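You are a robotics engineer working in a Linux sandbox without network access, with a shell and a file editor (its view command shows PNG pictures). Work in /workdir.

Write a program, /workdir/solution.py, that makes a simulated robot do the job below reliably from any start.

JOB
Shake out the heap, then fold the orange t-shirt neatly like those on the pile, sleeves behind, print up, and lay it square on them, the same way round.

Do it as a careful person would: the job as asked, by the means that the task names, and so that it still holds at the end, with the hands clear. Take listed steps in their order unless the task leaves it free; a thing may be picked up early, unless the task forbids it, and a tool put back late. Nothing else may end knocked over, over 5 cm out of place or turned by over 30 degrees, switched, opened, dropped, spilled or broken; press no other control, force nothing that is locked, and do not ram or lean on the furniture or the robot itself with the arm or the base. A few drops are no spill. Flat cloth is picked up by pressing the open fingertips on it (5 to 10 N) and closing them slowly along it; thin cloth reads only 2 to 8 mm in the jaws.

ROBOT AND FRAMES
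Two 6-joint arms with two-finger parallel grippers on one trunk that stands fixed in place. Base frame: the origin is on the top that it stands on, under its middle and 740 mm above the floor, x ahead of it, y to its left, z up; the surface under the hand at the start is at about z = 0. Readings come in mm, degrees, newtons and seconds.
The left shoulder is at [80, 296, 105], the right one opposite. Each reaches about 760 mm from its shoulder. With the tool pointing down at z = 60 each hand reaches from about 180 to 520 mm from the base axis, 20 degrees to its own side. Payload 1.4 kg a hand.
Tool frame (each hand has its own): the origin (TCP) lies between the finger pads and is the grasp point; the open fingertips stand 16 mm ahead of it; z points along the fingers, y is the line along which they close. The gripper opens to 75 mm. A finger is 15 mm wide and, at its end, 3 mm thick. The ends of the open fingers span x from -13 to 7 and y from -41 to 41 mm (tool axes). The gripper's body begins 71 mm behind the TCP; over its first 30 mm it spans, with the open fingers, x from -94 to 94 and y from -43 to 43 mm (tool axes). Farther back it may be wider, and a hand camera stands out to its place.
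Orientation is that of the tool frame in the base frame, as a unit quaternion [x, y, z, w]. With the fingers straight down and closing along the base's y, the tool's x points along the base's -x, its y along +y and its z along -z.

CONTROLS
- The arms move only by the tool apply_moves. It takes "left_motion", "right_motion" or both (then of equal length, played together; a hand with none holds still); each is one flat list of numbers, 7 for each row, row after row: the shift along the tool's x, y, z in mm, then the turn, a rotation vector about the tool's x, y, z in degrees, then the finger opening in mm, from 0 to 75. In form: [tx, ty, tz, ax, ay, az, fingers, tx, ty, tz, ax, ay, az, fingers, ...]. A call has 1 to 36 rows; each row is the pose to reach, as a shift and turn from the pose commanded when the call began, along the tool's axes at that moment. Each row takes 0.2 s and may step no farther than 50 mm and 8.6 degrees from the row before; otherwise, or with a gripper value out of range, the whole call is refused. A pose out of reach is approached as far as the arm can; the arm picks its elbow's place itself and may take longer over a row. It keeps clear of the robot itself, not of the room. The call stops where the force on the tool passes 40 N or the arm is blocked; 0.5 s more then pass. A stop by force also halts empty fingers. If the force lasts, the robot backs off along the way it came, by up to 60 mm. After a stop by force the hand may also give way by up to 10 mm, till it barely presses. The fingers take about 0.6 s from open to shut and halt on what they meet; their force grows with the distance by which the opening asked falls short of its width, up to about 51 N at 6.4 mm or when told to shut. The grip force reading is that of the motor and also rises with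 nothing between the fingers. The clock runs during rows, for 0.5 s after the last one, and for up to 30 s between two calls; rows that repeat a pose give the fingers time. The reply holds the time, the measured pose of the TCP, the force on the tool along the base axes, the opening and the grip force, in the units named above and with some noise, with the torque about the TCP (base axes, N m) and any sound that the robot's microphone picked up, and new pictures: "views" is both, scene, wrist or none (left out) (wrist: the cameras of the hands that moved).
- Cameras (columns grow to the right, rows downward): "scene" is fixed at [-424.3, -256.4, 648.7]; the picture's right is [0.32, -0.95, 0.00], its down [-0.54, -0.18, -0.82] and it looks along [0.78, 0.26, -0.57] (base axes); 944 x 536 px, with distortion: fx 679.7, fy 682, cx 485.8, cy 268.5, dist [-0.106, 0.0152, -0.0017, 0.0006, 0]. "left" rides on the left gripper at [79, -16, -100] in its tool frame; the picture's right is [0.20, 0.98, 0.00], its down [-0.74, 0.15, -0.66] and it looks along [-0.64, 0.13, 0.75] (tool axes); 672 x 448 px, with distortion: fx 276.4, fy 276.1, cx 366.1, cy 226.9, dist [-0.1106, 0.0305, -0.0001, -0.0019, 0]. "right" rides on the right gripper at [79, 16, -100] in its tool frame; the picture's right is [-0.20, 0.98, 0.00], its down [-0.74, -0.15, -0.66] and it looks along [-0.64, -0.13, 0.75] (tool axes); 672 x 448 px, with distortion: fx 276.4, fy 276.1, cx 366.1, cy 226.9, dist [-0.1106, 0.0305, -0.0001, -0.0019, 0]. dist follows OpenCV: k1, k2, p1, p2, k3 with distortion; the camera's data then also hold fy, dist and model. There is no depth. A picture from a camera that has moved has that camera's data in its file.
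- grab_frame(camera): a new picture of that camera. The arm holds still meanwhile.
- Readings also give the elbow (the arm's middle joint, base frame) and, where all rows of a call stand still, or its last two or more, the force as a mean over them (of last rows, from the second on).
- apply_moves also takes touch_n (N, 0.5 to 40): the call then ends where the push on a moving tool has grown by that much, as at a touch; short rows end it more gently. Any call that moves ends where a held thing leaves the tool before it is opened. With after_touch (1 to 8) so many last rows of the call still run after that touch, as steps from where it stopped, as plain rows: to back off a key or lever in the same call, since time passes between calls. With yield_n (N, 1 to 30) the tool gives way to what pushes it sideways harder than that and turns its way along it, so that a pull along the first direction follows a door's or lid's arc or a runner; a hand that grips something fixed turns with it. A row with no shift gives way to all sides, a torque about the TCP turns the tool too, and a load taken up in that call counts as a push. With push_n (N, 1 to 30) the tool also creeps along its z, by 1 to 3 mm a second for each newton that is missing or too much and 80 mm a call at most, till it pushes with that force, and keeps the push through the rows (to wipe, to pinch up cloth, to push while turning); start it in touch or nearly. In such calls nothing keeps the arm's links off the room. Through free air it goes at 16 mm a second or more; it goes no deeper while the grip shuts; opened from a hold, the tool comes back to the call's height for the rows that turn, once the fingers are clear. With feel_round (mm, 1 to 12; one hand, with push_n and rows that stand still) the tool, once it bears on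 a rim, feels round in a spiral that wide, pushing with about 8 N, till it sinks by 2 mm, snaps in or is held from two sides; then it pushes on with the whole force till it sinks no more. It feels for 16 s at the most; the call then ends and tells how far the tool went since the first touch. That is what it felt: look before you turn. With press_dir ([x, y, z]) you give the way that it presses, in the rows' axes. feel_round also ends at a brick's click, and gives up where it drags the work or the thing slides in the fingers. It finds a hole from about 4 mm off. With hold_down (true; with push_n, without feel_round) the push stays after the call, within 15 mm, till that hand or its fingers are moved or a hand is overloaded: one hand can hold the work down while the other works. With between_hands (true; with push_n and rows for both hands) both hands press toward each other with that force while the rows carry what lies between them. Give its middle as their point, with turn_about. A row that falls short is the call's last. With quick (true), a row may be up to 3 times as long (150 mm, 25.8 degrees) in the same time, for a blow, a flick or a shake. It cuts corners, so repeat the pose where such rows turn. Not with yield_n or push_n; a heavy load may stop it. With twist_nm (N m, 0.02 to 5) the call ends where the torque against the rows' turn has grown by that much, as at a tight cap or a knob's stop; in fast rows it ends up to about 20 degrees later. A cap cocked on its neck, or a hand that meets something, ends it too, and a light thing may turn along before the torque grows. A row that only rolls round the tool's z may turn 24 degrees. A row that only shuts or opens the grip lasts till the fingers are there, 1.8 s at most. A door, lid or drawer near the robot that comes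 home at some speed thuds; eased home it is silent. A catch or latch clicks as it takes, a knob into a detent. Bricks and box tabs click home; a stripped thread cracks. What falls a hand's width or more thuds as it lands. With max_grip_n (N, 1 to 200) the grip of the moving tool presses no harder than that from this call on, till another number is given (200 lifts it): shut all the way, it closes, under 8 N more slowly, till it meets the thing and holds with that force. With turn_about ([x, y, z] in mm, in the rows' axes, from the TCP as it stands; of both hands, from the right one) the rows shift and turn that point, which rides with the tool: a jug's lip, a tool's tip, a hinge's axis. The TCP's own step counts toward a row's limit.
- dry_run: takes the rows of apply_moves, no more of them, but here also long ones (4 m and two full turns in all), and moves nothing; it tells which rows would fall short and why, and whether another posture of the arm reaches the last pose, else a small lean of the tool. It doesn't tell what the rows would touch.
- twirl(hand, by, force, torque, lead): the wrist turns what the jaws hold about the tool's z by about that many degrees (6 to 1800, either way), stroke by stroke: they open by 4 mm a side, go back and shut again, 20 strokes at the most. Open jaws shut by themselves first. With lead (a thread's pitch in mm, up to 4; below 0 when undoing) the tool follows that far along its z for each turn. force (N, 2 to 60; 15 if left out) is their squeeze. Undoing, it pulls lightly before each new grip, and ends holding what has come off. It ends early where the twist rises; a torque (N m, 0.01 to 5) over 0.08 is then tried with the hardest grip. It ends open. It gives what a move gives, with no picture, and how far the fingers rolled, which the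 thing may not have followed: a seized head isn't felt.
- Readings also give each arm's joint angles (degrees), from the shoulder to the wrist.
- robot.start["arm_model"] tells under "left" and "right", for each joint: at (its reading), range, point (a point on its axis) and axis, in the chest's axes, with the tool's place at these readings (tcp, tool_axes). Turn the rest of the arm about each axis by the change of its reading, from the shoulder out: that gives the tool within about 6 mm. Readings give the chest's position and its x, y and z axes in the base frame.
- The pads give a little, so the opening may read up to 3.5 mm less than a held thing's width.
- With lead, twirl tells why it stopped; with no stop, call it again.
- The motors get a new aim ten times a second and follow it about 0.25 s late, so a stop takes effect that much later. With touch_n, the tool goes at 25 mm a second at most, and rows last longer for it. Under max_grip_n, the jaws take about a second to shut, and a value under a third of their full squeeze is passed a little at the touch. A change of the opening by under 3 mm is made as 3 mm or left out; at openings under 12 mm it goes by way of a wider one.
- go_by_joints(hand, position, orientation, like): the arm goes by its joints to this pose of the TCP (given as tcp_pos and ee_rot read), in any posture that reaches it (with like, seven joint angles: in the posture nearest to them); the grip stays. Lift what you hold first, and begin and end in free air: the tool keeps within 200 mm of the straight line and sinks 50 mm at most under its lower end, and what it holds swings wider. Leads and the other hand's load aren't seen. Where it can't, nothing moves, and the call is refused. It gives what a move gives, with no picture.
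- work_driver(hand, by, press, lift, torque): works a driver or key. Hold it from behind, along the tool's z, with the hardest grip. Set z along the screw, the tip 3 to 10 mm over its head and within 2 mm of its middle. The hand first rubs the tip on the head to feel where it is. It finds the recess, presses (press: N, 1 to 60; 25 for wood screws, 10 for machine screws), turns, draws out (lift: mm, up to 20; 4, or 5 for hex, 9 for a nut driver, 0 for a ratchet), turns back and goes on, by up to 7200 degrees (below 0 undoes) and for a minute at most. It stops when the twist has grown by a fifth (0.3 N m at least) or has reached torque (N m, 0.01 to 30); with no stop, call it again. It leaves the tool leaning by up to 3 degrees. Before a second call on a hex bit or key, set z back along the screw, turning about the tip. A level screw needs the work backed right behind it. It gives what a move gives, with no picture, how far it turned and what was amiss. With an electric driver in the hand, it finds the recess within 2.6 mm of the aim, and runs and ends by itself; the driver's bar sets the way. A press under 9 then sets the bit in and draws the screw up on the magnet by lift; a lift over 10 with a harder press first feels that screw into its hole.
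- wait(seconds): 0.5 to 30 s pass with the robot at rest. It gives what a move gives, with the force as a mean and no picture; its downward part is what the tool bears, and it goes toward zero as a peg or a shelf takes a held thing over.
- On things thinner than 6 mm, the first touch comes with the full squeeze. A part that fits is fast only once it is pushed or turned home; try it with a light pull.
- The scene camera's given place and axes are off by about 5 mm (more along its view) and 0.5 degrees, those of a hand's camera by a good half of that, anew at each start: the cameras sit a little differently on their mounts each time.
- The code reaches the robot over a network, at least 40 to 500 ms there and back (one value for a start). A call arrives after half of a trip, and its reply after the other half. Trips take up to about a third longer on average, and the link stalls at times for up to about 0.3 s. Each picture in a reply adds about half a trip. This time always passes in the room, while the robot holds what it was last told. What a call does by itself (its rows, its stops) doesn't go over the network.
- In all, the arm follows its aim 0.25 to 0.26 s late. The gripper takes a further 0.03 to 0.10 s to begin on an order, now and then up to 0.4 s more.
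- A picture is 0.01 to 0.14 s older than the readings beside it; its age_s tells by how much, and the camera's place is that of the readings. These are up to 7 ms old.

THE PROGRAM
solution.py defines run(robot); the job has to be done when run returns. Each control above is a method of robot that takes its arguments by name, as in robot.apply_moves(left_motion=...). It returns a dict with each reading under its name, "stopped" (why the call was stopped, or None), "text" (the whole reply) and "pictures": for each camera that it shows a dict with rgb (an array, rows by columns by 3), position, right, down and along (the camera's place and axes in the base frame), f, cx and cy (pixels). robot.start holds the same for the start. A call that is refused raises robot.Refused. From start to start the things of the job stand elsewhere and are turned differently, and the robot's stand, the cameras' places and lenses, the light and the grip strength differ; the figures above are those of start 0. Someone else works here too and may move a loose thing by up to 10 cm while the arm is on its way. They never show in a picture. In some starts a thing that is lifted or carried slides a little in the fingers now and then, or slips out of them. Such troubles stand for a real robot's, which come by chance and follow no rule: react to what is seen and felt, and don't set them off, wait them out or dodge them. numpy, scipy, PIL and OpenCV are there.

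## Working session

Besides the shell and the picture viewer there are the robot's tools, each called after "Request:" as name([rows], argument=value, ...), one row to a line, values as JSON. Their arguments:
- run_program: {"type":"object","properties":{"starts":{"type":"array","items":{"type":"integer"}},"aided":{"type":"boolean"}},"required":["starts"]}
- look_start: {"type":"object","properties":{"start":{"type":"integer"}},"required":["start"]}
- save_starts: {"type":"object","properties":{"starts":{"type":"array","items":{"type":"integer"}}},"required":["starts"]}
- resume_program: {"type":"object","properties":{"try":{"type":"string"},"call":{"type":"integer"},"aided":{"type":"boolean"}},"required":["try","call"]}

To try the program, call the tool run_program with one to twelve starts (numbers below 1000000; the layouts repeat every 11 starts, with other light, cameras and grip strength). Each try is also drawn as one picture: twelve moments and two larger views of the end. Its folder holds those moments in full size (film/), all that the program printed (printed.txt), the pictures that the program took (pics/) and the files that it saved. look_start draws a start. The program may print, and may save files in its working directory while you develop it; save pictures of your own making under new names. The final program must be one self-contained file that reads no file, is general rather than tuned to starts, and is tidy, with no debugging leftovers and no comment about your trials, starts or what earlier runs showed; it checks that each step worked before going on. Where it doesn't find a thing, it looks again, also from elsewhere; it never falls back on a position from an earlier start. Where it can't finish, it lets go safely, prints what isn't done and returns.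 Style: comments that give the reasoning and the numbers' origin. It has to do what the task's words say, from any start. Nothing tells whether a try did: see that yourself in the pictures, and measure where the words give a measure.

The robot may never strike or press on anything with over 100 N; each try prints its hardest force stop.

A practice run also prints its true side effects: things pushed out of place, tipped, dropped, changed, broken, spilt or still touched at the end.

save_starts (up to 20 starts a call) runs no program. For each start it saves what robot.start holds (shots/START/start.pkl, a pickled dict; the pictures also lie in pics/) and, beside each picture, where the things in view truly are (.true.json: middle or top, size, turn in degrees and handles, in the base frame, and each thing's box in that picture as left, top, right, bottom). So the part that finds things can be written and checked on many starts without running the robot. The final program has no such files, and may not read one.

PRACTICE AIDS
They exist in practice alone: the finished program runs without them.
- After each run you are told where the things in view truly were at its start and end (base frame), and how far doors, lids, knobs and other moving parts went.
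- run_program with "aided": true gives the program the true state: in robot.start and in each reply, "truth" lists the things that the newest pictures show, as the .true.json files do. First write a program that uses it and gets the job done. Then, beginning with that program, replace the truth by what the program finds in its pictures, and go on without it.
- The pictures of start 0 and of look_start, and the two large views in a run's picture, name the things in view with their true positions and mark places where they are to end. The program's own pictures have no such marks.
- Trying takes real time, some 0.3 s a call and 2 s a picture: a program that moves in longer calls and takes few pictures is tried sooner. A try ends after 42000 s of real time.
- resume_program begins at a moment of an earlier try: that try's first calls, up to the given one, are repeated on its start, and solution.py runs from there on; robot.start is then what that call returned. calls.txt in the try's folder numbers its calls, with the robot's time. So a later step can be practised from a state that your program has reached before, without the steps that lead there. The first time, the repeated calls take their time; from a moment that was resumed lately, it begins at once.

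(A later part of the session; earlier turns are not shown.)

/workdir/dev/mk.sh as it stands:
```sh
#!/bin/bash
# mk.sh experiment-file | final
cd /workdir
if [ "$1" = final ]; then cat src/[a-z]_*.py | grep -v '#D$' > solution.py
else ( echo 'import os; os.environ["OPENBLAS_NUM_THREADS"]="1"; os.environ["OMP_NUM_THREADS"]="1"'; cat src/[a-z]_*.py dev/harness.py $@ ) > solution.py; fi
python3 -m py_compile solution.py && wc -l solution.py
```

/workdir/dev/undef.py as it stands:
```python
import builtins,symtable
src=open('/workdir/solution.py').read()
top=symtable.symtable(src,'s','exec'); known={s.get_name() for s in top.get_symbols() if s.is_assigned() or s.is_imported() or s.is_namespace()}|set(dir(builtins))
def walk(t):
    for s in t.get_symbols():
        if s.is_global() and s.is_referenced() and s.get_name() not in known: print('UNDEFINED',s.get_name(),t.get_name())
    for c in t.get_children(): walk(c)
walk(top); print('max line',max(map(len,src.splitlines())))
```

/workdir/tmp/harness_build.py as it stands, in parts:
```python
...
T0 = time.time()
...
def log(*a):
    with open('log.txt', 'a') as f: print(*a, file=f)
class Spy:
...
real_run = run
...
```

```bash
cd /workdir; cp -r src src_v7; dev/mk.sh final && python3 dev/undef.py; cp solution.py tmp/solution_v7.py; diff tmp/solution_v6.py tmp/solution_v7.py; awk 'length>130' solution.py | wc -l
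END=$(date -d '21:17' +%s); cat > dev/e28.py <<EOF
# Whole job with logging; cut off in time for the deadline, and then ends with an error so as not to become the fallback.
HARD = 7500
if 0 < $END - time.time() < 9000: HARD = min(HARD, $END - T0)
def shots(*a, **k): pass
def run(robot):
    global SPY
    SPY = Spy(robot); log('HARD', HARD)
    try: real_run(SPY); log('FINISHED')
    except BaseException:
        log(traceback.format_exc()); raise
EOF
dev/mk.sh dev/e28.py; cd tmp; cat t92.py | head -30
```

```text
1959 solution.py
max line 130
578c578,580
<     score = np.where(logs[..., 0] < np.log(246), tint[..., 0] / 0.35, np.maximum(tint[..., 0] / 0.35, tint[..., 1] / 0.22))
---
>     # Some cameras also bleach what is brighter than the wood ever gets, which leaves as little as 0.09 of the first.
>     score = (tint[..., 0] + np.interp(logs[..., 0], np.log([190, 225]), [0, 0.135])) / 0.35
>     score = np.where(logs[..., 0] < np.log(246), score, np.maximum(score, tint[..., 1] / 0.22))
1447a1450
>     extent = None       # and its least and greatest coordinates along and across the pile
1488a1492,1501
>     def crowding(self, poses, goal):
>         """A cost for poses that bring the orange shirt near the robot's feet, which it must not end up touching."""
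>         def gap(pose):
>             up = np.moveaxis(direction(pose[..., 2:]), 0, -1)
>             feet = np.stack([((FEET - pose[..., None, :2]) * way).sum(-1) for way in (up, left_of(up))], -1)
>             return np.maximum(self.extent[0] - feet, feet - self.extent[1]).max(-1).min(-1)
> 
>         # A push ends up to 17 mm off its aim, so 24 mm are kept, as long as that takes the pile no more than 30 mm aside.
>         return 0.0 if self.load is None else (np.maximum(min(24, gap(goal) + 30) - gap(poses), 0) / 4) ** 2
> 
1536c1549,1550
<             found += [((spent + miss(poses))[i], routes[i]) for i in np.argsort(spent + miss(poses))[:3000]]
---
>             totals = spent + miss(poses) + self.crowding(poses, goal)
>             found += [(totals[i], routes[i]) for i in np.argsort(totals)[:3000]]
1539c1553
<         strains, least, best = {}, miss(self.pile), None
---
>         strains, least, best = {}, miss(self.pile) + self.crowding(self.pile, goal), None
1581c1595,1596
<             push = self.plan_push(goal, slack, keep_off) if np.linalg.norm((self.pile - goal) / slack) > 1.5 else None
---
>             near = np.linalg.norm((self.pile - goal) / slack) < 1.5 and self.crowding(self.pile, goal) < 4
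>             push = None if near else self.plan_push(goal, slack, keep_off)
1885c1900
<             extent = np.percentile((packet.sight.outline - self.pile[:2]) @ np.array([up, left_of(up)]).T, [1, 99], axis=0)
---
>             self.extent = np.percentile((packet.sight.outline - self.pile[:2]) @ np.array([up, left_of(up)]).T, [1, 99], 0)
1889c1904
<             square = np.abs(np.abs(extent) - self.half - [0, 3]).max() < 23 and abs(self.load[2]) < 14
---
>             square = np.abs(np.abs(self.extent) - self.half - [0, 3]).max() < 23 and abs(self.load[2]) < 14
0
2090 solution.py
from t81 import *
def mirror(pics):
    M=np.diag([1.,-1,1])
    for p in pics:
        p.rgb=np.ascontiguousarray(p.rgb[:,::-1]); p.free=np.ascontiguousarray(p.free[:,::-1]); p.place=M@p.place; p.axes=M@p.axes*[-1,1,1]
        p.matrix=p.matrix.copy(); p.matrix[0,2]=p.rgb.shape[1]-1-p.matrix[0,2]; p.dist=p.dist*[1,1,1,-1,1]
    return pics
for run in sys.argv[2:]:
    mir=sys.argv[1]=='m'
    w,f=worker('035_start67' if mir else run,0); side=SIDE[w.lead]
    ns['log']=lambda *a: None if re.match(r'#|level|span|  notch|strip|  print|travel',str(a[0])) else print('   ',*a,flush=True)
    def sight(tag,k,z):
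        x=sorted(glob.glob('/workdir/runs/%s/v*_%s.jpg'%(run,tag)))[k]; pics=loadv(re.sub(r'_[a-z0-9]+\.jpg','.pkl',x))
        w.travel(dict.fromkeys(HANDS,SURVEY),OPEN); print(run,tag,k)
        return Sight(mirror(pics) if mir else pics,w.room,z)
    w.half=np.array([97.,86]); w.pile=np.array([275,200*side,0.]); like=2*w.half+[0,6]
    w.holds=lambda *a: True
    w.lay_crosswise(Flat(sight('side9?',-1,3)),92,88)
    w.fold_near_side(Strip(sight('fold1',-1,8),side))
    w.fold_in_half(Strip(sight('half',-1,10),side))
    w.swing_round(Packet(sight('packet',0,20),direction(-90*side),like).checked(),w.place(READY))
    w.carry(Packet(sight('packet',2,20),direction(-45*side),like).checked())
```

Request:
run_program(starts=[100,101,102,106,109,113], aided=false)

```text
start 100: the program crashed; ended at 835 s after 305 calls; force stops 1, the hardest at 58 N; side effects: rag pile was pushed out of place; rag tee is still touched; picture: runs/041_start100/film.png
truly, at the start (base frame, mm): small orange t-shirt middle [191.0, 209.0, 22.0], its own corners (two of the hem, then the upper outer ends) [[268.0, 165.0, 2.0], [258.0, 256.0, 10.0], [198.0, 315.0, 15.0], [150.0, 111.0, 1.0]], the middle of its top edge [148.0, 309.0, 7.0], 24% lying open; folded blue t-shirt middle [228.0, -123.0, 30.0], turned -92.0 degrees; folded grey t-shirt middle [233.0, -130.0, 10.0], turned -94.0 degrees
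truly, at the end (base frame, mm): small orange t-shirt middle [245.0, 16.0, 231.0], its own corners (two of the hem, then the upper outer ends) [[295.0, -67.0, 364.0], [264.0, 88.0, 399.0], [261.0, 98.0, 132.0], [292.0, -40.0, 99.0]], the middle of its top edge [170.0, 30.0, 89.0], 24% lying open
Starting afresh: a move was cut short: stopped in row 36 (right hand): the force on the tool passed its limit at 58 N (the readings are from after the stop); the commanded pose is now the measured one
Traceback (most recent call last):
  File "solution.py", line 2088, in run
    try: real_run(SPY); log('FINISHED')
         ~~~~~~~~^^^^^
  File "solution.py", line 1997, in run
    step()
    ~~~~^^
  File "solution.py", line 1973, in work
    self.stack(self.fold())
               ~~~~~~~~~^^
  File "solution.py", line 1920, in fold
    self.insist(lambda: self.lay_crosswise(self.shake_out(), self.half[1] + 6, self.half[1] + 2))
    ~~~~~~~~~~~^^^^^^^^^^^^^^^^^^^^^^^^^^^^^^^^^^^^^^^^^^^^^^^^^^^^^^^^^^^^^^^^^^^^^^^^^^^^^^^^^^
  File "solution.py", line 1873, in insist
    return step()
  File "solution.py", line 1920, in <lambda>
    self.insist(lambda: self.lay_crosswise(self.shake_out(), self.half[1] + 6, self.half[1] + 2))
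                                           ~~~~~~~~~~~~~~^^
  File "solution.py", line 1397, in shake_out
    self.lay_lengthwise(self.hang_by_hem(flat))
                        ~~~~~~~~~~~~~~~~^^^^^^
  File "solution.py", line 1283, in hang_by_hem
    line.hang(280, 400, BODY + 5)
    ~~~~~~~~~^^^^^^^^^^^^^^^^^^^^
  File "solution.py", line 1125, in hang
    hands.move(self.at(goal, z, span=longest), touch_n=4.0)
    ~~~~~~~~~~^^^^^^^^^^^^^^^^^^^^^^^^^^^^^^^^^^^^^^^^^^^^^
  File "solution.py", line 312, in move
    why = self.play(rows[first:first + 36], options)
  File "solution.py", line 329, in play
    self.reply = self.robot.apply_moves(**motions, **options)
                 ~~~~~~~~~~~~~~~~~~~~~~^^^^^^^^^^^^^^^^^^^^^^
  File "solution.py", line 2016, in call
    if time.time() - T0 > HARD: raise SystemError('hard limit')
                                ^^^^^^^^^^^^^^^^^^^^^^^^^^^^^^^
SystemError: hard limit

start 101: the program crashed; ended at 607 s after 252 calls; force stops 0; side effects: none; picture: runs/041_start101/film.png
truly, at the start (base frame, mm): small orange t-shirt middle [171.0, -87.0, 22.0], its own corners (two of the hem, then the upper outer ends) [[167.0, 1.0, 2.0], [95.0, -57.0, 10.0], [78.0, -138.0, 15.0], [275.0, -70.0, 1.0]], the middle of its top edge [109.0, -178.0, 7.0], 24% lying open; folded blue t-shirt middle [134.0, -521.0, 30.0], turned -76.0 degrees; folded grey t-shirt middle [141.0, -522.0, 10.0], turned -79.0 degrees
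truly, at the end (base frame, mm): small orange t-shirt middle [283.0, -19.0, 5.0], its own corners (two of the hem, then the upper outer ends) [[163.0, 179.0, 2.0], [335.0, 179.0, 14.0], [261.0, -120.0, 13.0], [159.0, -91.0, 8.0]], the middle of its top edge [308.0, -193.0, 2.0], 73% lying open
Starting afresh: the folded shirt does not show its print in the middle
Traceback (most recent call last):
  File "solution.py", line 2088, in run
    try: real_run(SPY); log('FINISHED')
         ~~~~~~~~^^^^^
  File "solution.py", line 1997, in run
    step()
    ~~~~^^
  File "solution.py", line 1973, in work
    self.stack(self.fold())
               ~~~~~~~~~^^
  File "solution.py", line 1921, in fold
    self.insist(lambda: self.fold_near_side(Strip(self.survey(8), side)))
    ~~~~~~~~~~~^^^^^^^^^^^^^^^^^^^^^^^^^^^^^^^^^^^^^^^^^^^^^^^^^^^^^^^^^^
  File "solution.py", line 1873, in insist
    return step()
  File "solution.py", line 1921, in <lambda>
    self.insist(lambda: self.fold_near_side(Strip(self.survey(8), side)))
                                                  ~~~~~~~~~~~^^^
  File "solution.py", line 876, in survey
    self.travel(dict.fromkeys(HANDS, SURVEY), OPEN)
    ~~~~~~~~~~~^^^^^^^^^^^^^^^^^^^^^^^^^^^^^^^^^^^^
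  File "solution.py", line 852, in travel
    self.go(*[{**step, "grip": grip} for step in min(orders, key=crowding)])
    ~~~~~~~^^^^^^^^^^^^^^^^^^^^^^^^^^^^^^^^^^^^^^^^^^^^^^^^^^^^^^^^^^^^^^^^^
  File "solution.py", line 809, in go
    why = self.move(*steps, **options)
  File "solution.py", line 312, in move
    why = self.play(rows[first:first + 36], options)
  File "solution.py", line 329, in play
    self.reply = self.robot.apply_moves(**motions, **options)
                 ~~~~~~~~~~~~~~~~~~~~~~^^^^^^^^^^^^^^^^^^^^^^
  File "solution.py", line 2016, in call
    if time.time() - T0 > HARD: raise SystemError('hard limit')
                                ^^^^^^^^^^^^^^^^^^^^^^^^^^^^^^^
SystemError: hard limit

start 102: the program ran to its end; ended at 543 s after 218 calls; force stops 0; side effects: none; picture: runs/041_start102/film.png
truly, at the start (base frame, mm): small orange t-shirt middle [189.0, -86.0, 22.0], its own corners (two of the hem, then the upper outer ends) [[277.0, -90.0, 2.0], [225.0, -14.0, 10.0], [145.0, 11.0, 15.0], [197.0, -192.0, 1.0]], the middle of its top edge [103.0, -18.0, 7.0], 24% lying open; folded blue t-shirt middle [114.0, -507.0, 30.0], turned -99.0 degrees; folded grey t-shirt middle [117.0, -515.0, 10.0], turned -102.0 degrees
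truly, at the end (base frame, mm): small orange t-shirt middle [112.0, -515.0, 55.0], its own corners (two of the hem, then the upper outer ends) [[182.0, -492.0, 48.0], [152.0, -555.0, 51.0], [161.0, -470.0, 61.0], [102.0, -506.0, 50.0]], the middle of its top edge [216.0, -518.0, 38.0], 28% lying open; folded blue t-shirt middle [114.0, -513.0, 30.0], turned -95.0 degrees; folded grey t-shirt middle [116.0, -518.0, 10.0], turned -95.0 degrees

start 106: the program ran to its end; ended at 683 s after 278 calls; force stops 0; side effects: none; picture: runs/041_start106/film.png
truly, at the start (base frame, mm): small orange t-shirt middle [169.0, -89.0, 22.0], its own corners (two of the hem, then the upper outer ends) [[148.0, -3.0, 2.0], [89.0, -74.0, 10.0], [88.0, -158.0, 15.0], [268.0, -51.0, 1.0]], the middle of its top edge [127.0, -190.0, 7.0], 24% lying open; folded blue t-shirt middle [131.0, -514.0, 30.0], turned -84.0 degrees; folded grey t-shirt middle [138.0, -518.0, 10.0], turned -87.0 degrees
truly, at the end (base frame, mm): small orange t-shirt middle [128.0, -508.0, 56.0], its own corners (two of the hem, then the upper outer ends) [[205.0, -481.0, 52.0], [196.0, -529.0, 47.0], [155.0, -452.0, 62.0], [98.0, -512.0, 50.0]], the middle of its top edge [219.0, -476.0, 42.0], 26% lying open; folded blue t-shirt middle [128.0, -509.0, 30.0], turned -84.0 degrees; folded grey t-shirt middle [129.0, -511.0, 10.0], turned -85.0 degrees

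start 109: the program crashed; ended at 757 s after 286 calls; force stops 0; side effects: rag pile was pushed out of place; rag tee is still touched; picture: runs/041_start109/film.png
truly, at the start (base frame, mm): small orange t-shirt middle [179.0, -107.0, 22.0], its own corners (two of the hem, then the upper outer ends) [[109.0, -161.0, 2.0], [197.0, -186.0, 10.0], [274.0, -154.0, 15.0], [105.0, -32.0, 1.0]], the middle of its top edge [288.0, -105.0, 7.0], 24% lying open; folded grey t-shirt middle [87.0, -513.0, 10.0], turned -78.0 degrees
truly, at the end (base frame, mm): small orange t-shirt middle [185.0, -117.0, 167.0], its own corners (two of the hem, then the upper outer ends) [[195.0, -69.0, 196.0], [235.0, -111.0, 184.0], [173.0, -112.0, 156.0], [140.0, -75.0, 179.0]], the middle of its top edge [251.0, -70.0, 201.0], 18% lying open; folded blue t-shirt middle [297.0, -249.0, 30.0], turned -134.0 degrees; folded grey t-shirt middle [286.0, -250.0, 10.0], turned -134.0 degrees
Starting afresh: the shirt does not lie smooth on its front
Traceback (most recent call last):
  File "solution.py", line 2088, in run
    try: real_run(SPY); log('FINISHED')
         ~~~~~~~~^^^^^
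  File "solution.py", line 1997, in run
    step()
    ~~~~^^
  File "solution.py", line 1973, in work
    self.stack(self.fold())
    ~~~~~~~~~~^^^^^^^^^^^^^
  File "solution.py", line 1937, in stack
    self.insist(lambda: self.carry(self.packet(packet.up).checked()))
    ~~~~~~~~~~~^^^^^^^^^^^^^^^^^^^^^^^^^^^^^^^^^^^^^^^^^^^^^^^^^^^^^^
  File "solution.py", line 1873, in insist
    return step()
  File "solution.py", line 1937, in <lambda>
    self.insist(lambda: self.carry(self.packet(packet.up).checked()))
                        ~~~~~~~~~~^^^^^^^^^^^^^^^^^^^^^^^^^^^^^^^^^^
  File "solution.py", line 1847, in carry
    self.follow(HANDS, postures[:5] + postures[4:5] * 2, 0.5)           # with a pause for the swing
    ~~~~~~~~~~~^^^^^^^^^^^^^^^^^^^^^^^^^^^^^^^^^^^^^^^^^^^^^^
  File "solution.py", line 981, in follow
    self.go(*[{**{h: q[h] for h in hands}, "straight": True} for q in postures], pace=pace)
    ~~~~~~~^^^^^^^^^^^^^^^^^^^^^^^^^^^^^^^^^^^^^^^^^^^^^^^^^^^^^^^^^^^^^^^^^^^^^^^^^^^^^^^^
  File "solution.py", line 809, in go
    why = self.move(*steps, **options)
  File "solution.py", line 312, in move
    why = self.play(rows[first:first + 36], options)
  File "solution.py", line 329, in play
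    self.reply = self.robot.apply_moves(**motions, **options)
                 ~~~~~~~~~~~~~~~~~~~~~~^^^^^^^^^^^^^^^^^^^^^^
  File "solution.py", line 2016, in call
    if time.time() - T0 > HARD: raise SystemError('hard limit')
                                ^^^^^^^^^^^^^^^^^^^^^^^^^^^^^^^
SystemError: hard limit

start 113: the program crashed; ended at 653 s after 289 calls; force stops 0; side effects: rag tee is still touched; picture: runs/041_start113/film.png
truly, at the start (base frame, mm): small orange t-shirt middle [189.0, -86.0, 22.0], its own corners (two of the hem, then the upper outer ends) [[277.0, -90.0, 2.0], [225.0, -14.0, 10.0], [145.0, 11.0, 15.0], [197.0, -192.0, 1.0]], the middle of its top edge [103.0, -18.0, 7.0], 24% lying open; folded blue t-shirt middle [114.0, -507.0, 30.0], turned -99.0 degrees; folded grey t-shirt middle [117.0, -515.0, 10.0], turned -102.0 degrees
truly, at the end (base frame, mm): small orange t-shirt middle [241.0, 8.0, 9.0], its own corners (two of the hem, then the upper outer ends) [[390.0, -14.0, 3.0], [412.0, 65.0, 2.0], [249.0, 96.0, 1.0], [232.0, -28.0, 35.0]], the middle of its top edge [151.0, -18.0, 12.0], 65% lying open
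n _run_module_as_main
  File "<frozen runpy>", line 88, in _run_code
  File "solution.py", line 2088, in run
    try: real_run(SPY); log('FINISHED')
         ~~~~~~~~^^^^^
  File "solution.py", line 1997, in run
    step()
    ~~~~^^
  File "solution.py", line 1973, in work
    self.stack(self.fold())
               ~~~~~~~~~^^
  File "solution.py", line 1920, in fold
    self.insist(lambda: self.lay_crosswise(self.shake_out(), self.half[1] + 6, self.half[1] + 2))
    ~~~~~~~~~~~^^^^^^^^^^^^^^^^^^^^^^^^^^^^^^^^^^^^^^^^^^^^^^^^^^^^^^^^^^^^^^^^^^^^^^^^^^^^^^^^^^
  File "solution.py", line 1873, in insist
    return step()
  File "solution.py", line 1920, in <lambda>
    self.insist(lambda: self.lay_crosswise(self.shake_out(), self.half[1] + 6, self.half[1] + 2))
                                           ~~~~~~~~~~~~~~^^
  File "solution.py", line 1400, in shake_out
    done.append(self.spread_by(sight, pairs, last in ("trail", "spread")))
                ~~~~~~~~~~~~~~^^^^^^^^^^^^^^^^^^^^^^^^^^^^^^^^^^^^^^^^^^^
  File "solution.py", line 1271, in spread_by
    line.lay([(far, 370), (far, 300), (x + 10, 90), (x, 14)])
    ~~~~~~~~^^^^^^^^^^^^^^^^^^^^^^^^^^^^^^^^^^^^^^^^^^^^^^^^^
  File "solution.py", line 1134, in lay
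    self.let_go()
    ~~~~~~~~~~~^^
  File "solution.py", line 1157, in let_go
    self.hands.release(HANDS)
    ~~~~~~~~~~~~~~~~~~^^^^^^^
  File "solution.py", line 1071, in release
    self.go({**{h: self.raised(h, tips[h][2] + 7) for h in hands}, "grip": opening, "rows": 3},
    ~~~~~~~^^^^^^^^^^^^^^^^^^^^^^^^^^^^^^^^^^^^^^^^^^^^^^^^^^^^^^^^^^^^^^^^^^^^^^^^^^^^^^^^^^^^
            {**{h: (xyz(tips[h][:2] + away, tips[h][2] + height), self.arms[h].orientation()) for h in hands}, "pace": 0.7})
            ^^^^^^^^^^^^^^^^^^^^^^^^^^^^^^^^^^^^^^^^^^^^^^^^^^^^^^^^^^^^^^^^^^^^^^^^^^^^^^^^^^^^^^^^^^^^^^^^^^^^^^^^^^^^^^^^
  File "solution.py", line 809, in go
    why = self.move(*steps, **options)
  File "solution.py", line 312, in move
    why = self.play(rows[first:first + 36], options)
  File "solution.py", line 329, in play
    self.reply = self.robot.apply_moves(**motions, **options)
                 ~~~~~~~~~~~~~~~~~~~~~~^^^^^^^^^^^^^^^^^^^^^^
  File "solution.py", line 2016, in call
    if time.time() - T0 > HARD: raise SystemError('hard limit')
                                ^^^^^^^^^^^^^^^^^^^^^^^^^^^^^^^
SystemError: hard limit
```

```bash
cd /workdir; dev/mk.sh final && python3 dev/undef.py; cmp solution.py tmp/solution_v7.py && echo v7; for s in 100 101 102 106 109 113; do echo "== $s"; grep -nE "REDO|MISSED|STACK|SLID|PILE MOVED|force on the tool" runs/041_start$s/log.txt | cut -c1-230; done; echo; grep -n "force on the tool" -B12 -A3 runs/041_start100/log.txt | cut -c1-210 | head -40
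```

```text
1959 solution.py
max line 130
v7
== 100
63:SLID [285.2 409.    5. ] goal [295. 400.   0.]
137:#131 apply 2 rows t=351.0 wall=3182 stopped in row 2 (left hand): the force on the tool changed by as much as was asked; the commanded pose now lies on the row's line, as far along as the tool got | l [312. 172. 338.] F[-0. -1
220:SLID [281.2 205.2  -8.3] goal [278. 200.   0.]
229:#192 apply 36 rows t=513.6 wall=4491 stopped in row 36 (right hand): the force on the tool passed its limit at 58 N (the readings are from after the stop); the commanded pose is now the measured one | l [318. -25. 126.] F[ 1. 
230:REDO <run_path>.Trouble: a move was cut short: stopped in row 36 (right hand): the force on the tool passed its limit at 58 N (the readings are from after the stop); the commanded pose is now the measured one
265:SLID [287.1 395.3   6. ] goal [295. 400.   0.]
303:#262 apply 2 rows t=701.2 wall=6322 stopped in row 2 (right hand): the force on the tool changed by as much as was asked; the commanded pose now lies on the row's line, as far along as the tool got | l [283. 189. 376.] F[-0. -
320:#276 apply 4 rows t=741.9 wall=6727 stopped in row 3 (left hand): the force on the tool changed by as much as was asked; the commanded pose now lies on the row's line, as far along as the tool got | l [276. 175. 377.] F[ 1. -1
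== 101
62:#61 apply 3 rows t=138.4 wall=2237 stopped in row 2 (right hand): the force on the tool changed by as much as was asked; the commanded pose now lies on the row's line, as far along as the tool got | l [277. 157. 376.] F[-0. -2.
82:#79 apply 3 rows t=180.8 wall=2724 stopped in row 2 (right hand): the force on the tool changed by as much as was asked; the commanded pose now lies on the row's line, as far along as the tool got | l [278. 148. 384.] F[-0. -2.
100:#95 apply 3 rows t=221.2 wall=3101 stopped in row 1 (right hand): the force on the tool changed by as much as was asked; the commanded pose now lies on the row's line, as far along as the tool got | l [278. 113. 379.] F[ 1. -1
118:#110 apply 4 rows t=258.3 wall=3520 stopped in row 2 (right hand): the force on the tool changed by as much as was asked; the commanded pose now lies on the row's line, as far along as the tool got | l [283. 136. 383.] F[-0. -
141:#128 apply 2 rows t=304.6 wall=4256 stopped in row 2 (left hand): the force on the tool changed by as much as was asked; the commanded pose now lies on the row's line, as far along as the tool got | l [309. 169. 380.] F[-0. -1
163:#145 apply 1 rows t=343.5 wall=4736 stopped in row 1 (right hand): the force on the tool changed by as much as was asked; the commanded pose now lies on the row's line, as far along as the tool got | l [309. 171. 376.] F[ 1.  
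223:REDO <run_path>.Trouble: the folded shirt does not show its print in the middle
== 102
79:#76 apply 1 rows t=188.0 wall=2415 stopped in row 1 (left hand): the force on the tool changed by as much as was asked; the commanded pose now lies on the row's line, as far along as the tool got | l [271. 132. 403.] F[ 0. -1. 
100:#92 apply 2 rows t=227.4 wall=2865 stopped in row 2 (right hand): the force on the tool changed by as much as was asked; the commanded pose now lies on the row's line, as far along as the tool got | l [307. 168. 376.] F[-1. -1
209:SLID [ 277.7 -196.     6.3] goal [ 278. -200.    0.]
237:STACK load [-0.1 -3.3  3. ] edges [ 0.2  6.8 -1.8 -5.3] None [-6.1  0.2]
265:SLID [ 117.8 -516.1   -2.8] goal [ 115.5 -510.6  -10. ]
== 106
47:#49 apply 2 rows t=113.3 wall=1678 stopped in row 2 (left hand): the force on the tool changed by as much as was asked; the commanded pose now lies on the row's line, as far along as the tool got | l [277. 212. 379.] F[-0. -2. 
65:#64 apply 5 rows t=146.9 wall=2206 stopped in row 2 (right hand): the force on the tool changed by as much as was asked; the commanded pose now lies on the row's line, as far along as the tool got | l [278.  95. 386.] F[ 1. -1.
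85:#81 apply 1 rows t=180.6 wall=2640 stopped in row 1 (left hand): the force on the tool changed by as much as was asked; the commanded pose now lies on the row's line, as far along as the tool got | l [267. 120. 409.] F[ 1. -0. 
118:#110 apply 2 rows t=253.2 wall=3463 stopped in row 2 (left hand): the force on the tool changed by as much as was asked; the commanded pose now lies on the row's line, as far along as the tool got | l [279. 188. 382.] F[ 1.  0
135:#124 apply 2 rows t=285.6 wall=4027 stopped in row 2 (right hand): the force on the tool changed by as much as was asked; the commanded pose now lies on the row's line, as far along as the tool got | l [265. 129. 410.] F[ 0.  
156:#140 apply 2 rows t=325.3 wall=4392 stopped in row 2 (right hand): the force on the tool changed by as much as was asked; the commanded pose now lies on the row's line, as far along as the tool got | l [306. 147. 383.] F[0. 0.
175:#155 apply 1 rows t=358.5 wall=4909 stopped in row 1 (left hand): the force on the tool changed by as much as was asked; the commanded pose now lies on the row's line, as far along as the tool got | l [310. 174. 345.] F[ 0. -1
265:SLID [ 271.4 -209.9   10. ] goal [ 278. -200.    0.]
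293:STACK load [ 5.4 -2.  -1. ] edges [-10.8   1.1   6.4  -4.3] None [-11.2  -3.9]
335:SLID [ 126.6 -512.3    6.4] goal [ 131.  -517.1    7. ]
== 109
63:#62 apply 4 rows t=158.2 wall=2123 stopped in row 2 (right hand): the force on the tool changed by as much as was asked; the commanded pose now lies on the row's line, as far along as the tool got | l [283. 112. 383.] F[-1. -0.
81:#77 apply 4 rows t=199.9 wall=2581 stopped in row 2 (left hand): the force on the tool changed by as much as was asked; the commanded pose now lies on the row's line, as far along as the tool got | l [282.  86. 384.] F[ 0.  0. 
98:#91 apply 4 rows t=238.0 wall=2973 stopped in row 2 (left hand): the force on the tool changed by as much as was asked; the commanded pose now lies on the row's line, as far along as the tool got | l [278. 127. 381.] F[ 0. -0. 
131:#120 apply 3 rows t=322.2 wall=4003 stopped in row 2 (right hand): the force on the tool changed by as much as was asked; the commanded pose now lies on the row's line, as far along as the tool got | l [284. 156. 382.] F[ 1. -
148:#134 apply 2 rows t=363.1 wall=4293 stopped in row 2 (right hand): the force on the tool changed by as much as was asked; the commanded pose now lies on the row's line, as far along as the tool got | l [269. 131. 411.] F[ 1. -
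169:#150 apply 2 rows t=408.0 wall=4872 stopped in row 2 (right hand): the force on the tool changed by as much as was asked; the commanded pose now lies on the row's line, as far along as the tool got | l [305. 157. 379.] F[ 0. -
188:#165 apply 1 rows t=446.9 wall=5244 stopped in row 1 (right hand): the force on the tool changed by as much as was asked; the commanded pose now lies on the row's line, as far along as the tool got | l [311. 177. 353.] F[-0. -
200:REDO <run_path>.Trouble: the shirt does not lie smooth on its front
213:#185 apply 1 rows t=490.0 wall=5767 stopped in row 1 (right hand): the force on the tool changed by as much as was asked; the commanded pose now lies on the row's line, as far along as the tool got | l [315. 170. 378.] F[ 0. -
232:#200 apply 1 rows t=528.4 wall=6211 stopped in row 1 (left hand): the force on the tool changed by as much as was asked; the commanded pose now lies on the row's line, as far along as the tool got | l [314. 173. 353.] F[ 1. -0
340:SLID [ 299.5 -243.1   46.2] goal [ 278. -200.    0.]
== 113
63:#62 apply 2 rows t=148.8 wall=2080 stopped in row 2 (left hand): the force on the tool changed by as much as was asked; the commanded pose now lies on the row's line, as far along as the tool got | l [276. 210. 380.] F[ 0. -1. 
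80:#76 apply 1 rows t=182.2 wall=2434 stopped in row 1 (right hand): the force on the tool changed by as much as was asked; the commanded pose now lies on the row's line, as far along as the tool got | l [269. 141. 401.] F[-1. -0.
101:#92 apply 2 rows t=221.2 wall=2861 stopped in row 2 (right hand): the force on the tool changed by as much as was asked; the commanded pose now lies on the row's line, as far along as the tool got | l [307. 170. 376.] F[-1. -0
201:REDO <run_path>.Trouble: the folded shirt does not show its print in the middle
236:#192 apply 2 rows t=442.9 wall=5534 stopped in row 2 (left hand): the force on the tool changed by as much as was asked; the commanded pose now lies on the row's line, as far along as the tool got | l [281. 207. 371.] F[ 0. -1
254:#207 apply 4 rows t=477.0 wall=6026 stopped in row 2 (left hand): the force on the tool changed by as much as was asked; the commanded pose now lies on the row's line, as far along as the tool got | l [277. 134. 381.] F[ 0. -1
277:MISSED
291:#235 apply 2 rows t=536.8 wall=6446 stopped in row 2 (right hand): the force on the tool changed by as much as was asked; the commanded pose now lies on the row's line, as far along as the tool got | l [310. 168. 343.] F[-0. -
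303:REDO <run_path>.Trouble: one of the hem's corners is not where it should be
316:#255 apply 2 rows t=575.0 wall=6771 stopped in row 2 (right hand): the force on the tool changed by as much as was asked; the commanded pose now lies on the row's line, as far along as the tool got | l [312. 161. 373.] F[-0. -
335:#272 apply 2 rows t=609.8 wall=7097 stopped in row 2 (left hand): the force on the tool changed by as much as was asked; the commanded pose now lies on the row's line, as far along as the tool got | l [273. 122. 405.] F[ 1. -1
352:#287 apply 4 rows t=646.8 wall=7468 stopped in row 2 (right hand): the force on the tool changed by as much as was asked; the commanded pose now lies on the row's line, as far along as the tool got | l [280. 113. 378.] F[-1. -

125-#122 apply 26 rows t=328.6 wall=2995  | l [261. 128. 315.] F[ 0.  0. -1.] o75.0 g0 | r [ 260. -128.  315.] F[-1. -0. -3.] o74.9 g0
126-#123 wait 0 rows t=330.1 wall=2997 
127-  flat: yoke -1.5 print 3876 up True length 305
128-  after lengthwise hem 2.4 area 87268
129-  view 10 side91 call 125 area 87268 unseen 0
130-cost 35.14347167393823
131-#126 apply 15 rows t=337.0 wall=3013  | l [130.  -7. 102.] F[-0.  2.  0.] o34.2 g0 | r [ 381. -159.   94.] F[2. 0. 1.] o33.9 g0
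132-#127 apply 2 rows t=338.4 wall=3017  | l [130. -74.  75.] F[-0.  3. -1.] o34.2 g0 | r [382. -91.  68.] F[-1. -1. -0.] o33.9 g0
133-#128 apply 4 rows t=340.3 wall=3028  | l [131. -78.  23.] F[-1. -2.  8.] o34.2 g1 | r [387. -88.  17.] F[-1.  0.  8.] o33.9 g0
134-level {'left': np.float64(9.413144894816064), 'right': np.float64(8.42244488181495)}
135-#129 apply 8 rows t=343.0 wall=3063  | l [130. -76.  24.] F[-0.  1.  4.] o2.9 g50 | r [389. -88.  17.] F[-1. -1.  4.] o3.5 g18
136-#130 apply 14 rows t=347.1 wall=3119  | l [311. 124. 337.] F[ 2. -1.  3.] o2.9 g50 | r [ 314. -120.  327.] F[ 1. -0. -0.] o3.4 g17
137:#131 apply 2 rows t=351.0 wall=3182 stopped in row 2 (left hand): the force on the tool changed by as much as was asked; the commanded pose now lies on the row's line, as far along as the tool got | l [312.
138-#132 apply 1 rows t=352.2 wall=3195  | l [311. 177. 341.] F[ 0. -2.  1.] o2.9 g50 | r [ 312. -165.  329.] F[ 0. -0. -1.] o3.4 g18
139-span 330.242750483913
140-#133 apply 4 rows t=354.1 wall=3234  | l [310. 180. 339.] F[-1. -0. -2.] o2.9 g50 | r [ 313. -164.  326.] F[ 0.  1. -2.] o3.4 g17
--
217-#186 wait 0 rows t=495.5 wall=4444 
218-pile [274.3 206.2] -8 [179.4 164.4] 0.94 
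219-  view 18 pile call 187 area 27872 unseen 0
220-SLID [281.2 205.2  -8.3] goal [278. 200.   0.]
221-#188 apply 14 rows t=500.4 wall=4456  | l [259. 130. 314.] F[-1.  0. -2.] o74.9 g0 | r [ 262. -129.  314.] F[0. 0. 1.] o74.6 g0
222-#189 wait 0 rows t=501.8 wall=4459 
223-packet [ 221.2 -110.6] -44 [185.5 167.7] 0.95 
224-  view 19 packet call 191 area 29400 unseen 0
225-  print 3852.0 [-21.   -0.3] extent [-94.4 -84.2] [98.5 84.1] like [191.4 176.4]
226-  neck 109
227-  plan [405, 344, 46, 18, 6, 1, 59, 24, 2, 1, 8]
228-  plan [135, 107, 29, 156, 411, 11, 58, 23, 0, 0, 8]
229:#192 apply 36 rows t=513.6 wall=4491 stopped in row 36 (right hand): the force on the tool passed its limit at 58 N (the readings are from after the stop); the commanded pose is now the measured one | l [31
230:REDO <run_path>.Trouble: a move was cut short: stopped in row 36 (right hand): the force on the tool passed its limit at 58 N (the readings are from after the stop); the commanded pose is now the measured o
231-#193 go_by 0 rows t=514.7 wall=4493 
232-#194 go_by 0 rows t=515.9 wall=4496 
233-#195 apply 1 rows t=517.6 wall=4499  | l [318. -25. 125.] F[-0. -0. -0.] o29.9 g0 | r [ 158. -203.  131.] F[-0. -1.  0.] o29.6 g0
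--
291-#251 apply 6 rows t=668.1 wall=6000  | r [264. -13. 492.] F[-1. -1. -1.] o4.3 g16
292-#252 apply 19 rows t=673.0 wall=6089  | r [ 255. -220.   38.] F[1. 1. 2.] o4.2 g15
293-#253 apply 5 rows t=675.0 wall=6132  | r [ 254. -222.  105.] F[-1.  0. -2.] o30.2 g0
294-#254 apply 17 rows t=679.5 wall=6145  | l [261. 128. 315.] F[-1.  1. -2.] o72.8 g0 | r [ 261. -128.  314.] F[-0.  0. -1.] o75.0 g0
295-#255 wait 0 rows t=681.0 wall=6148 
```

View /workdir/runs/041_start102/film.png

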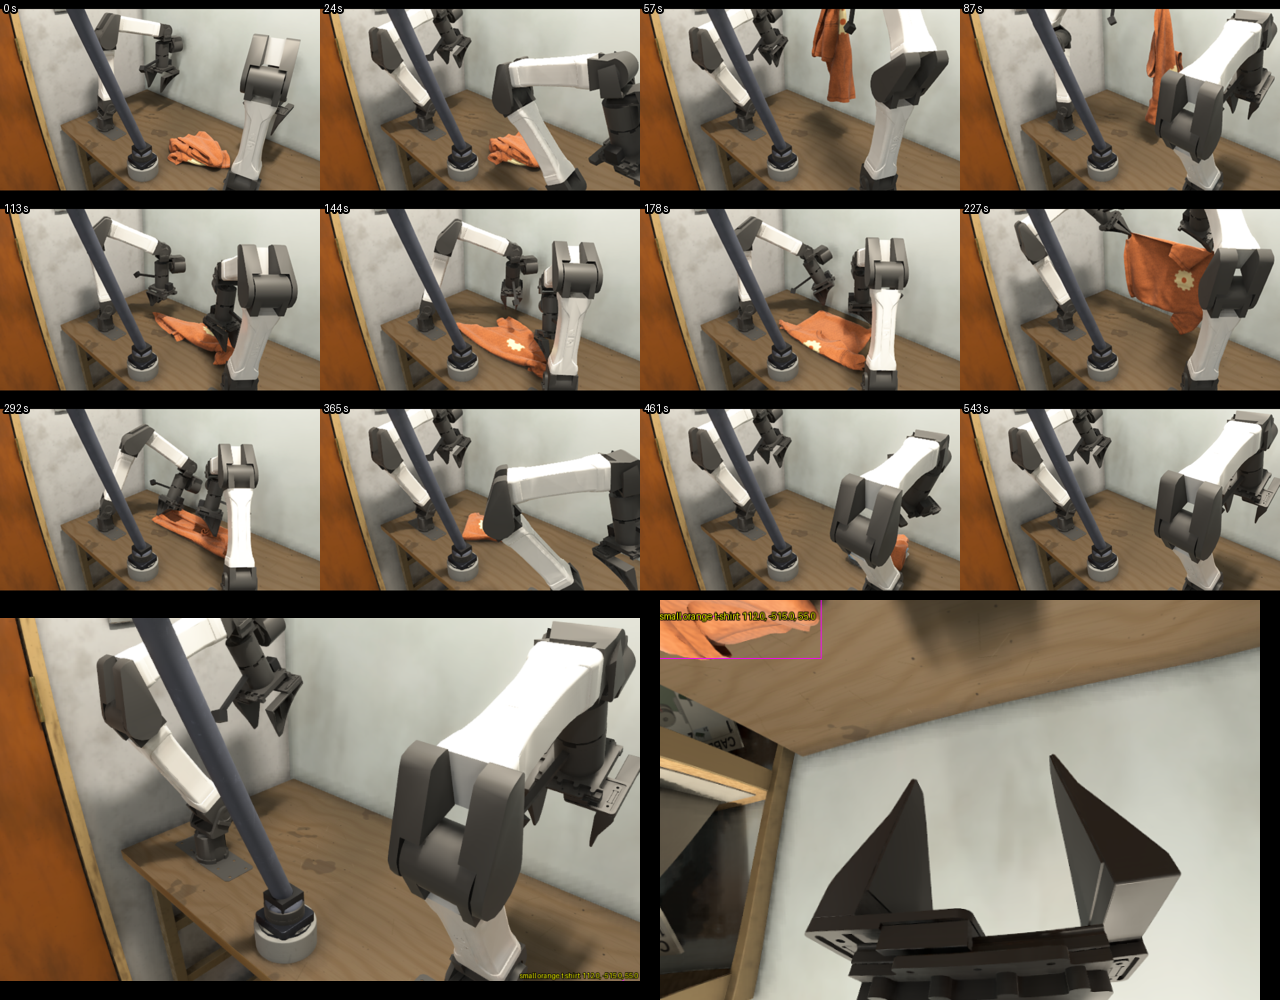

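View /workdir/runs/041_start106/film.png

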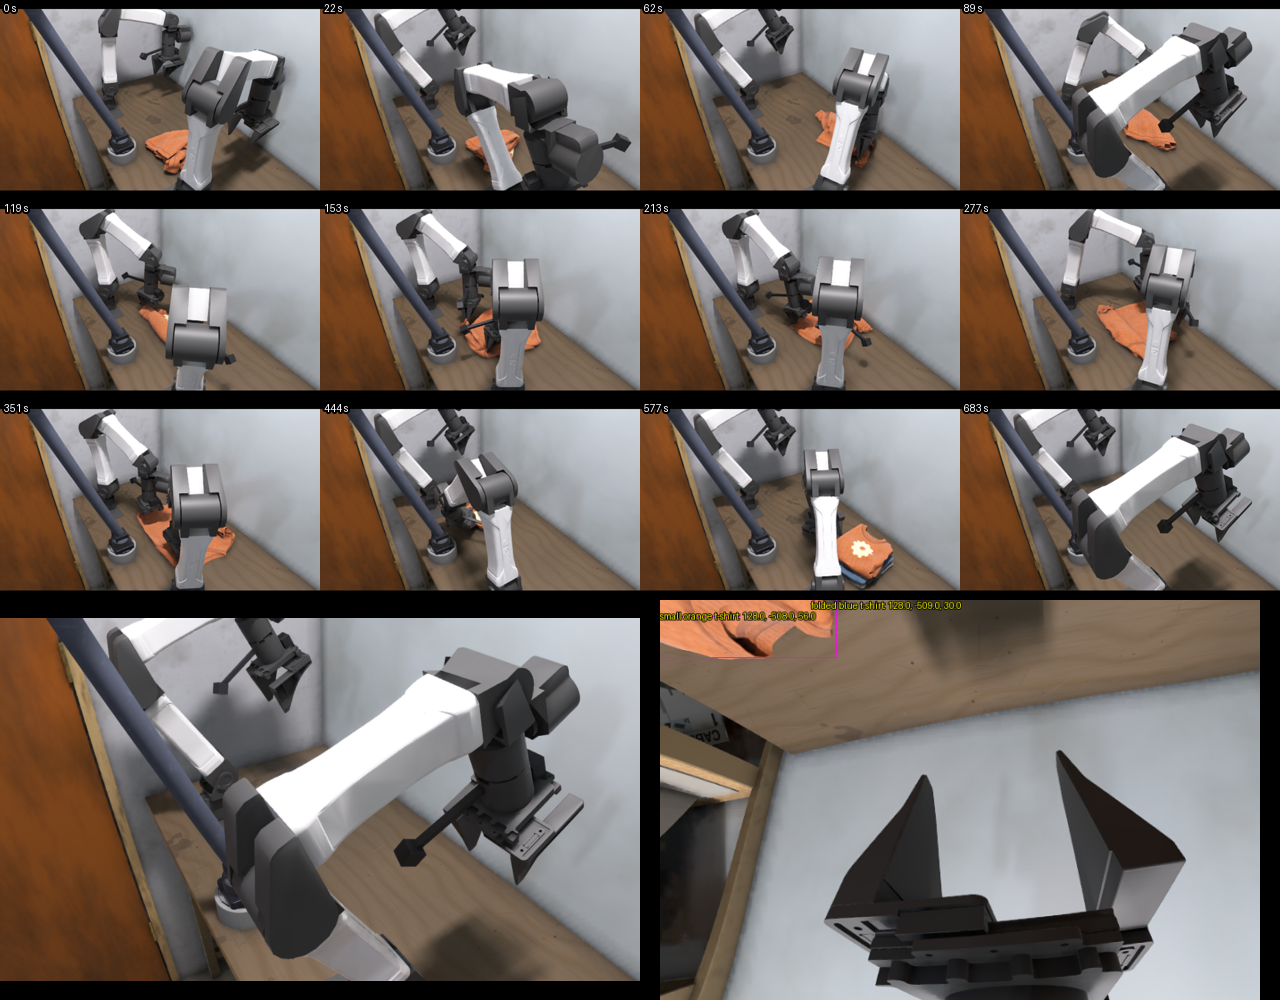

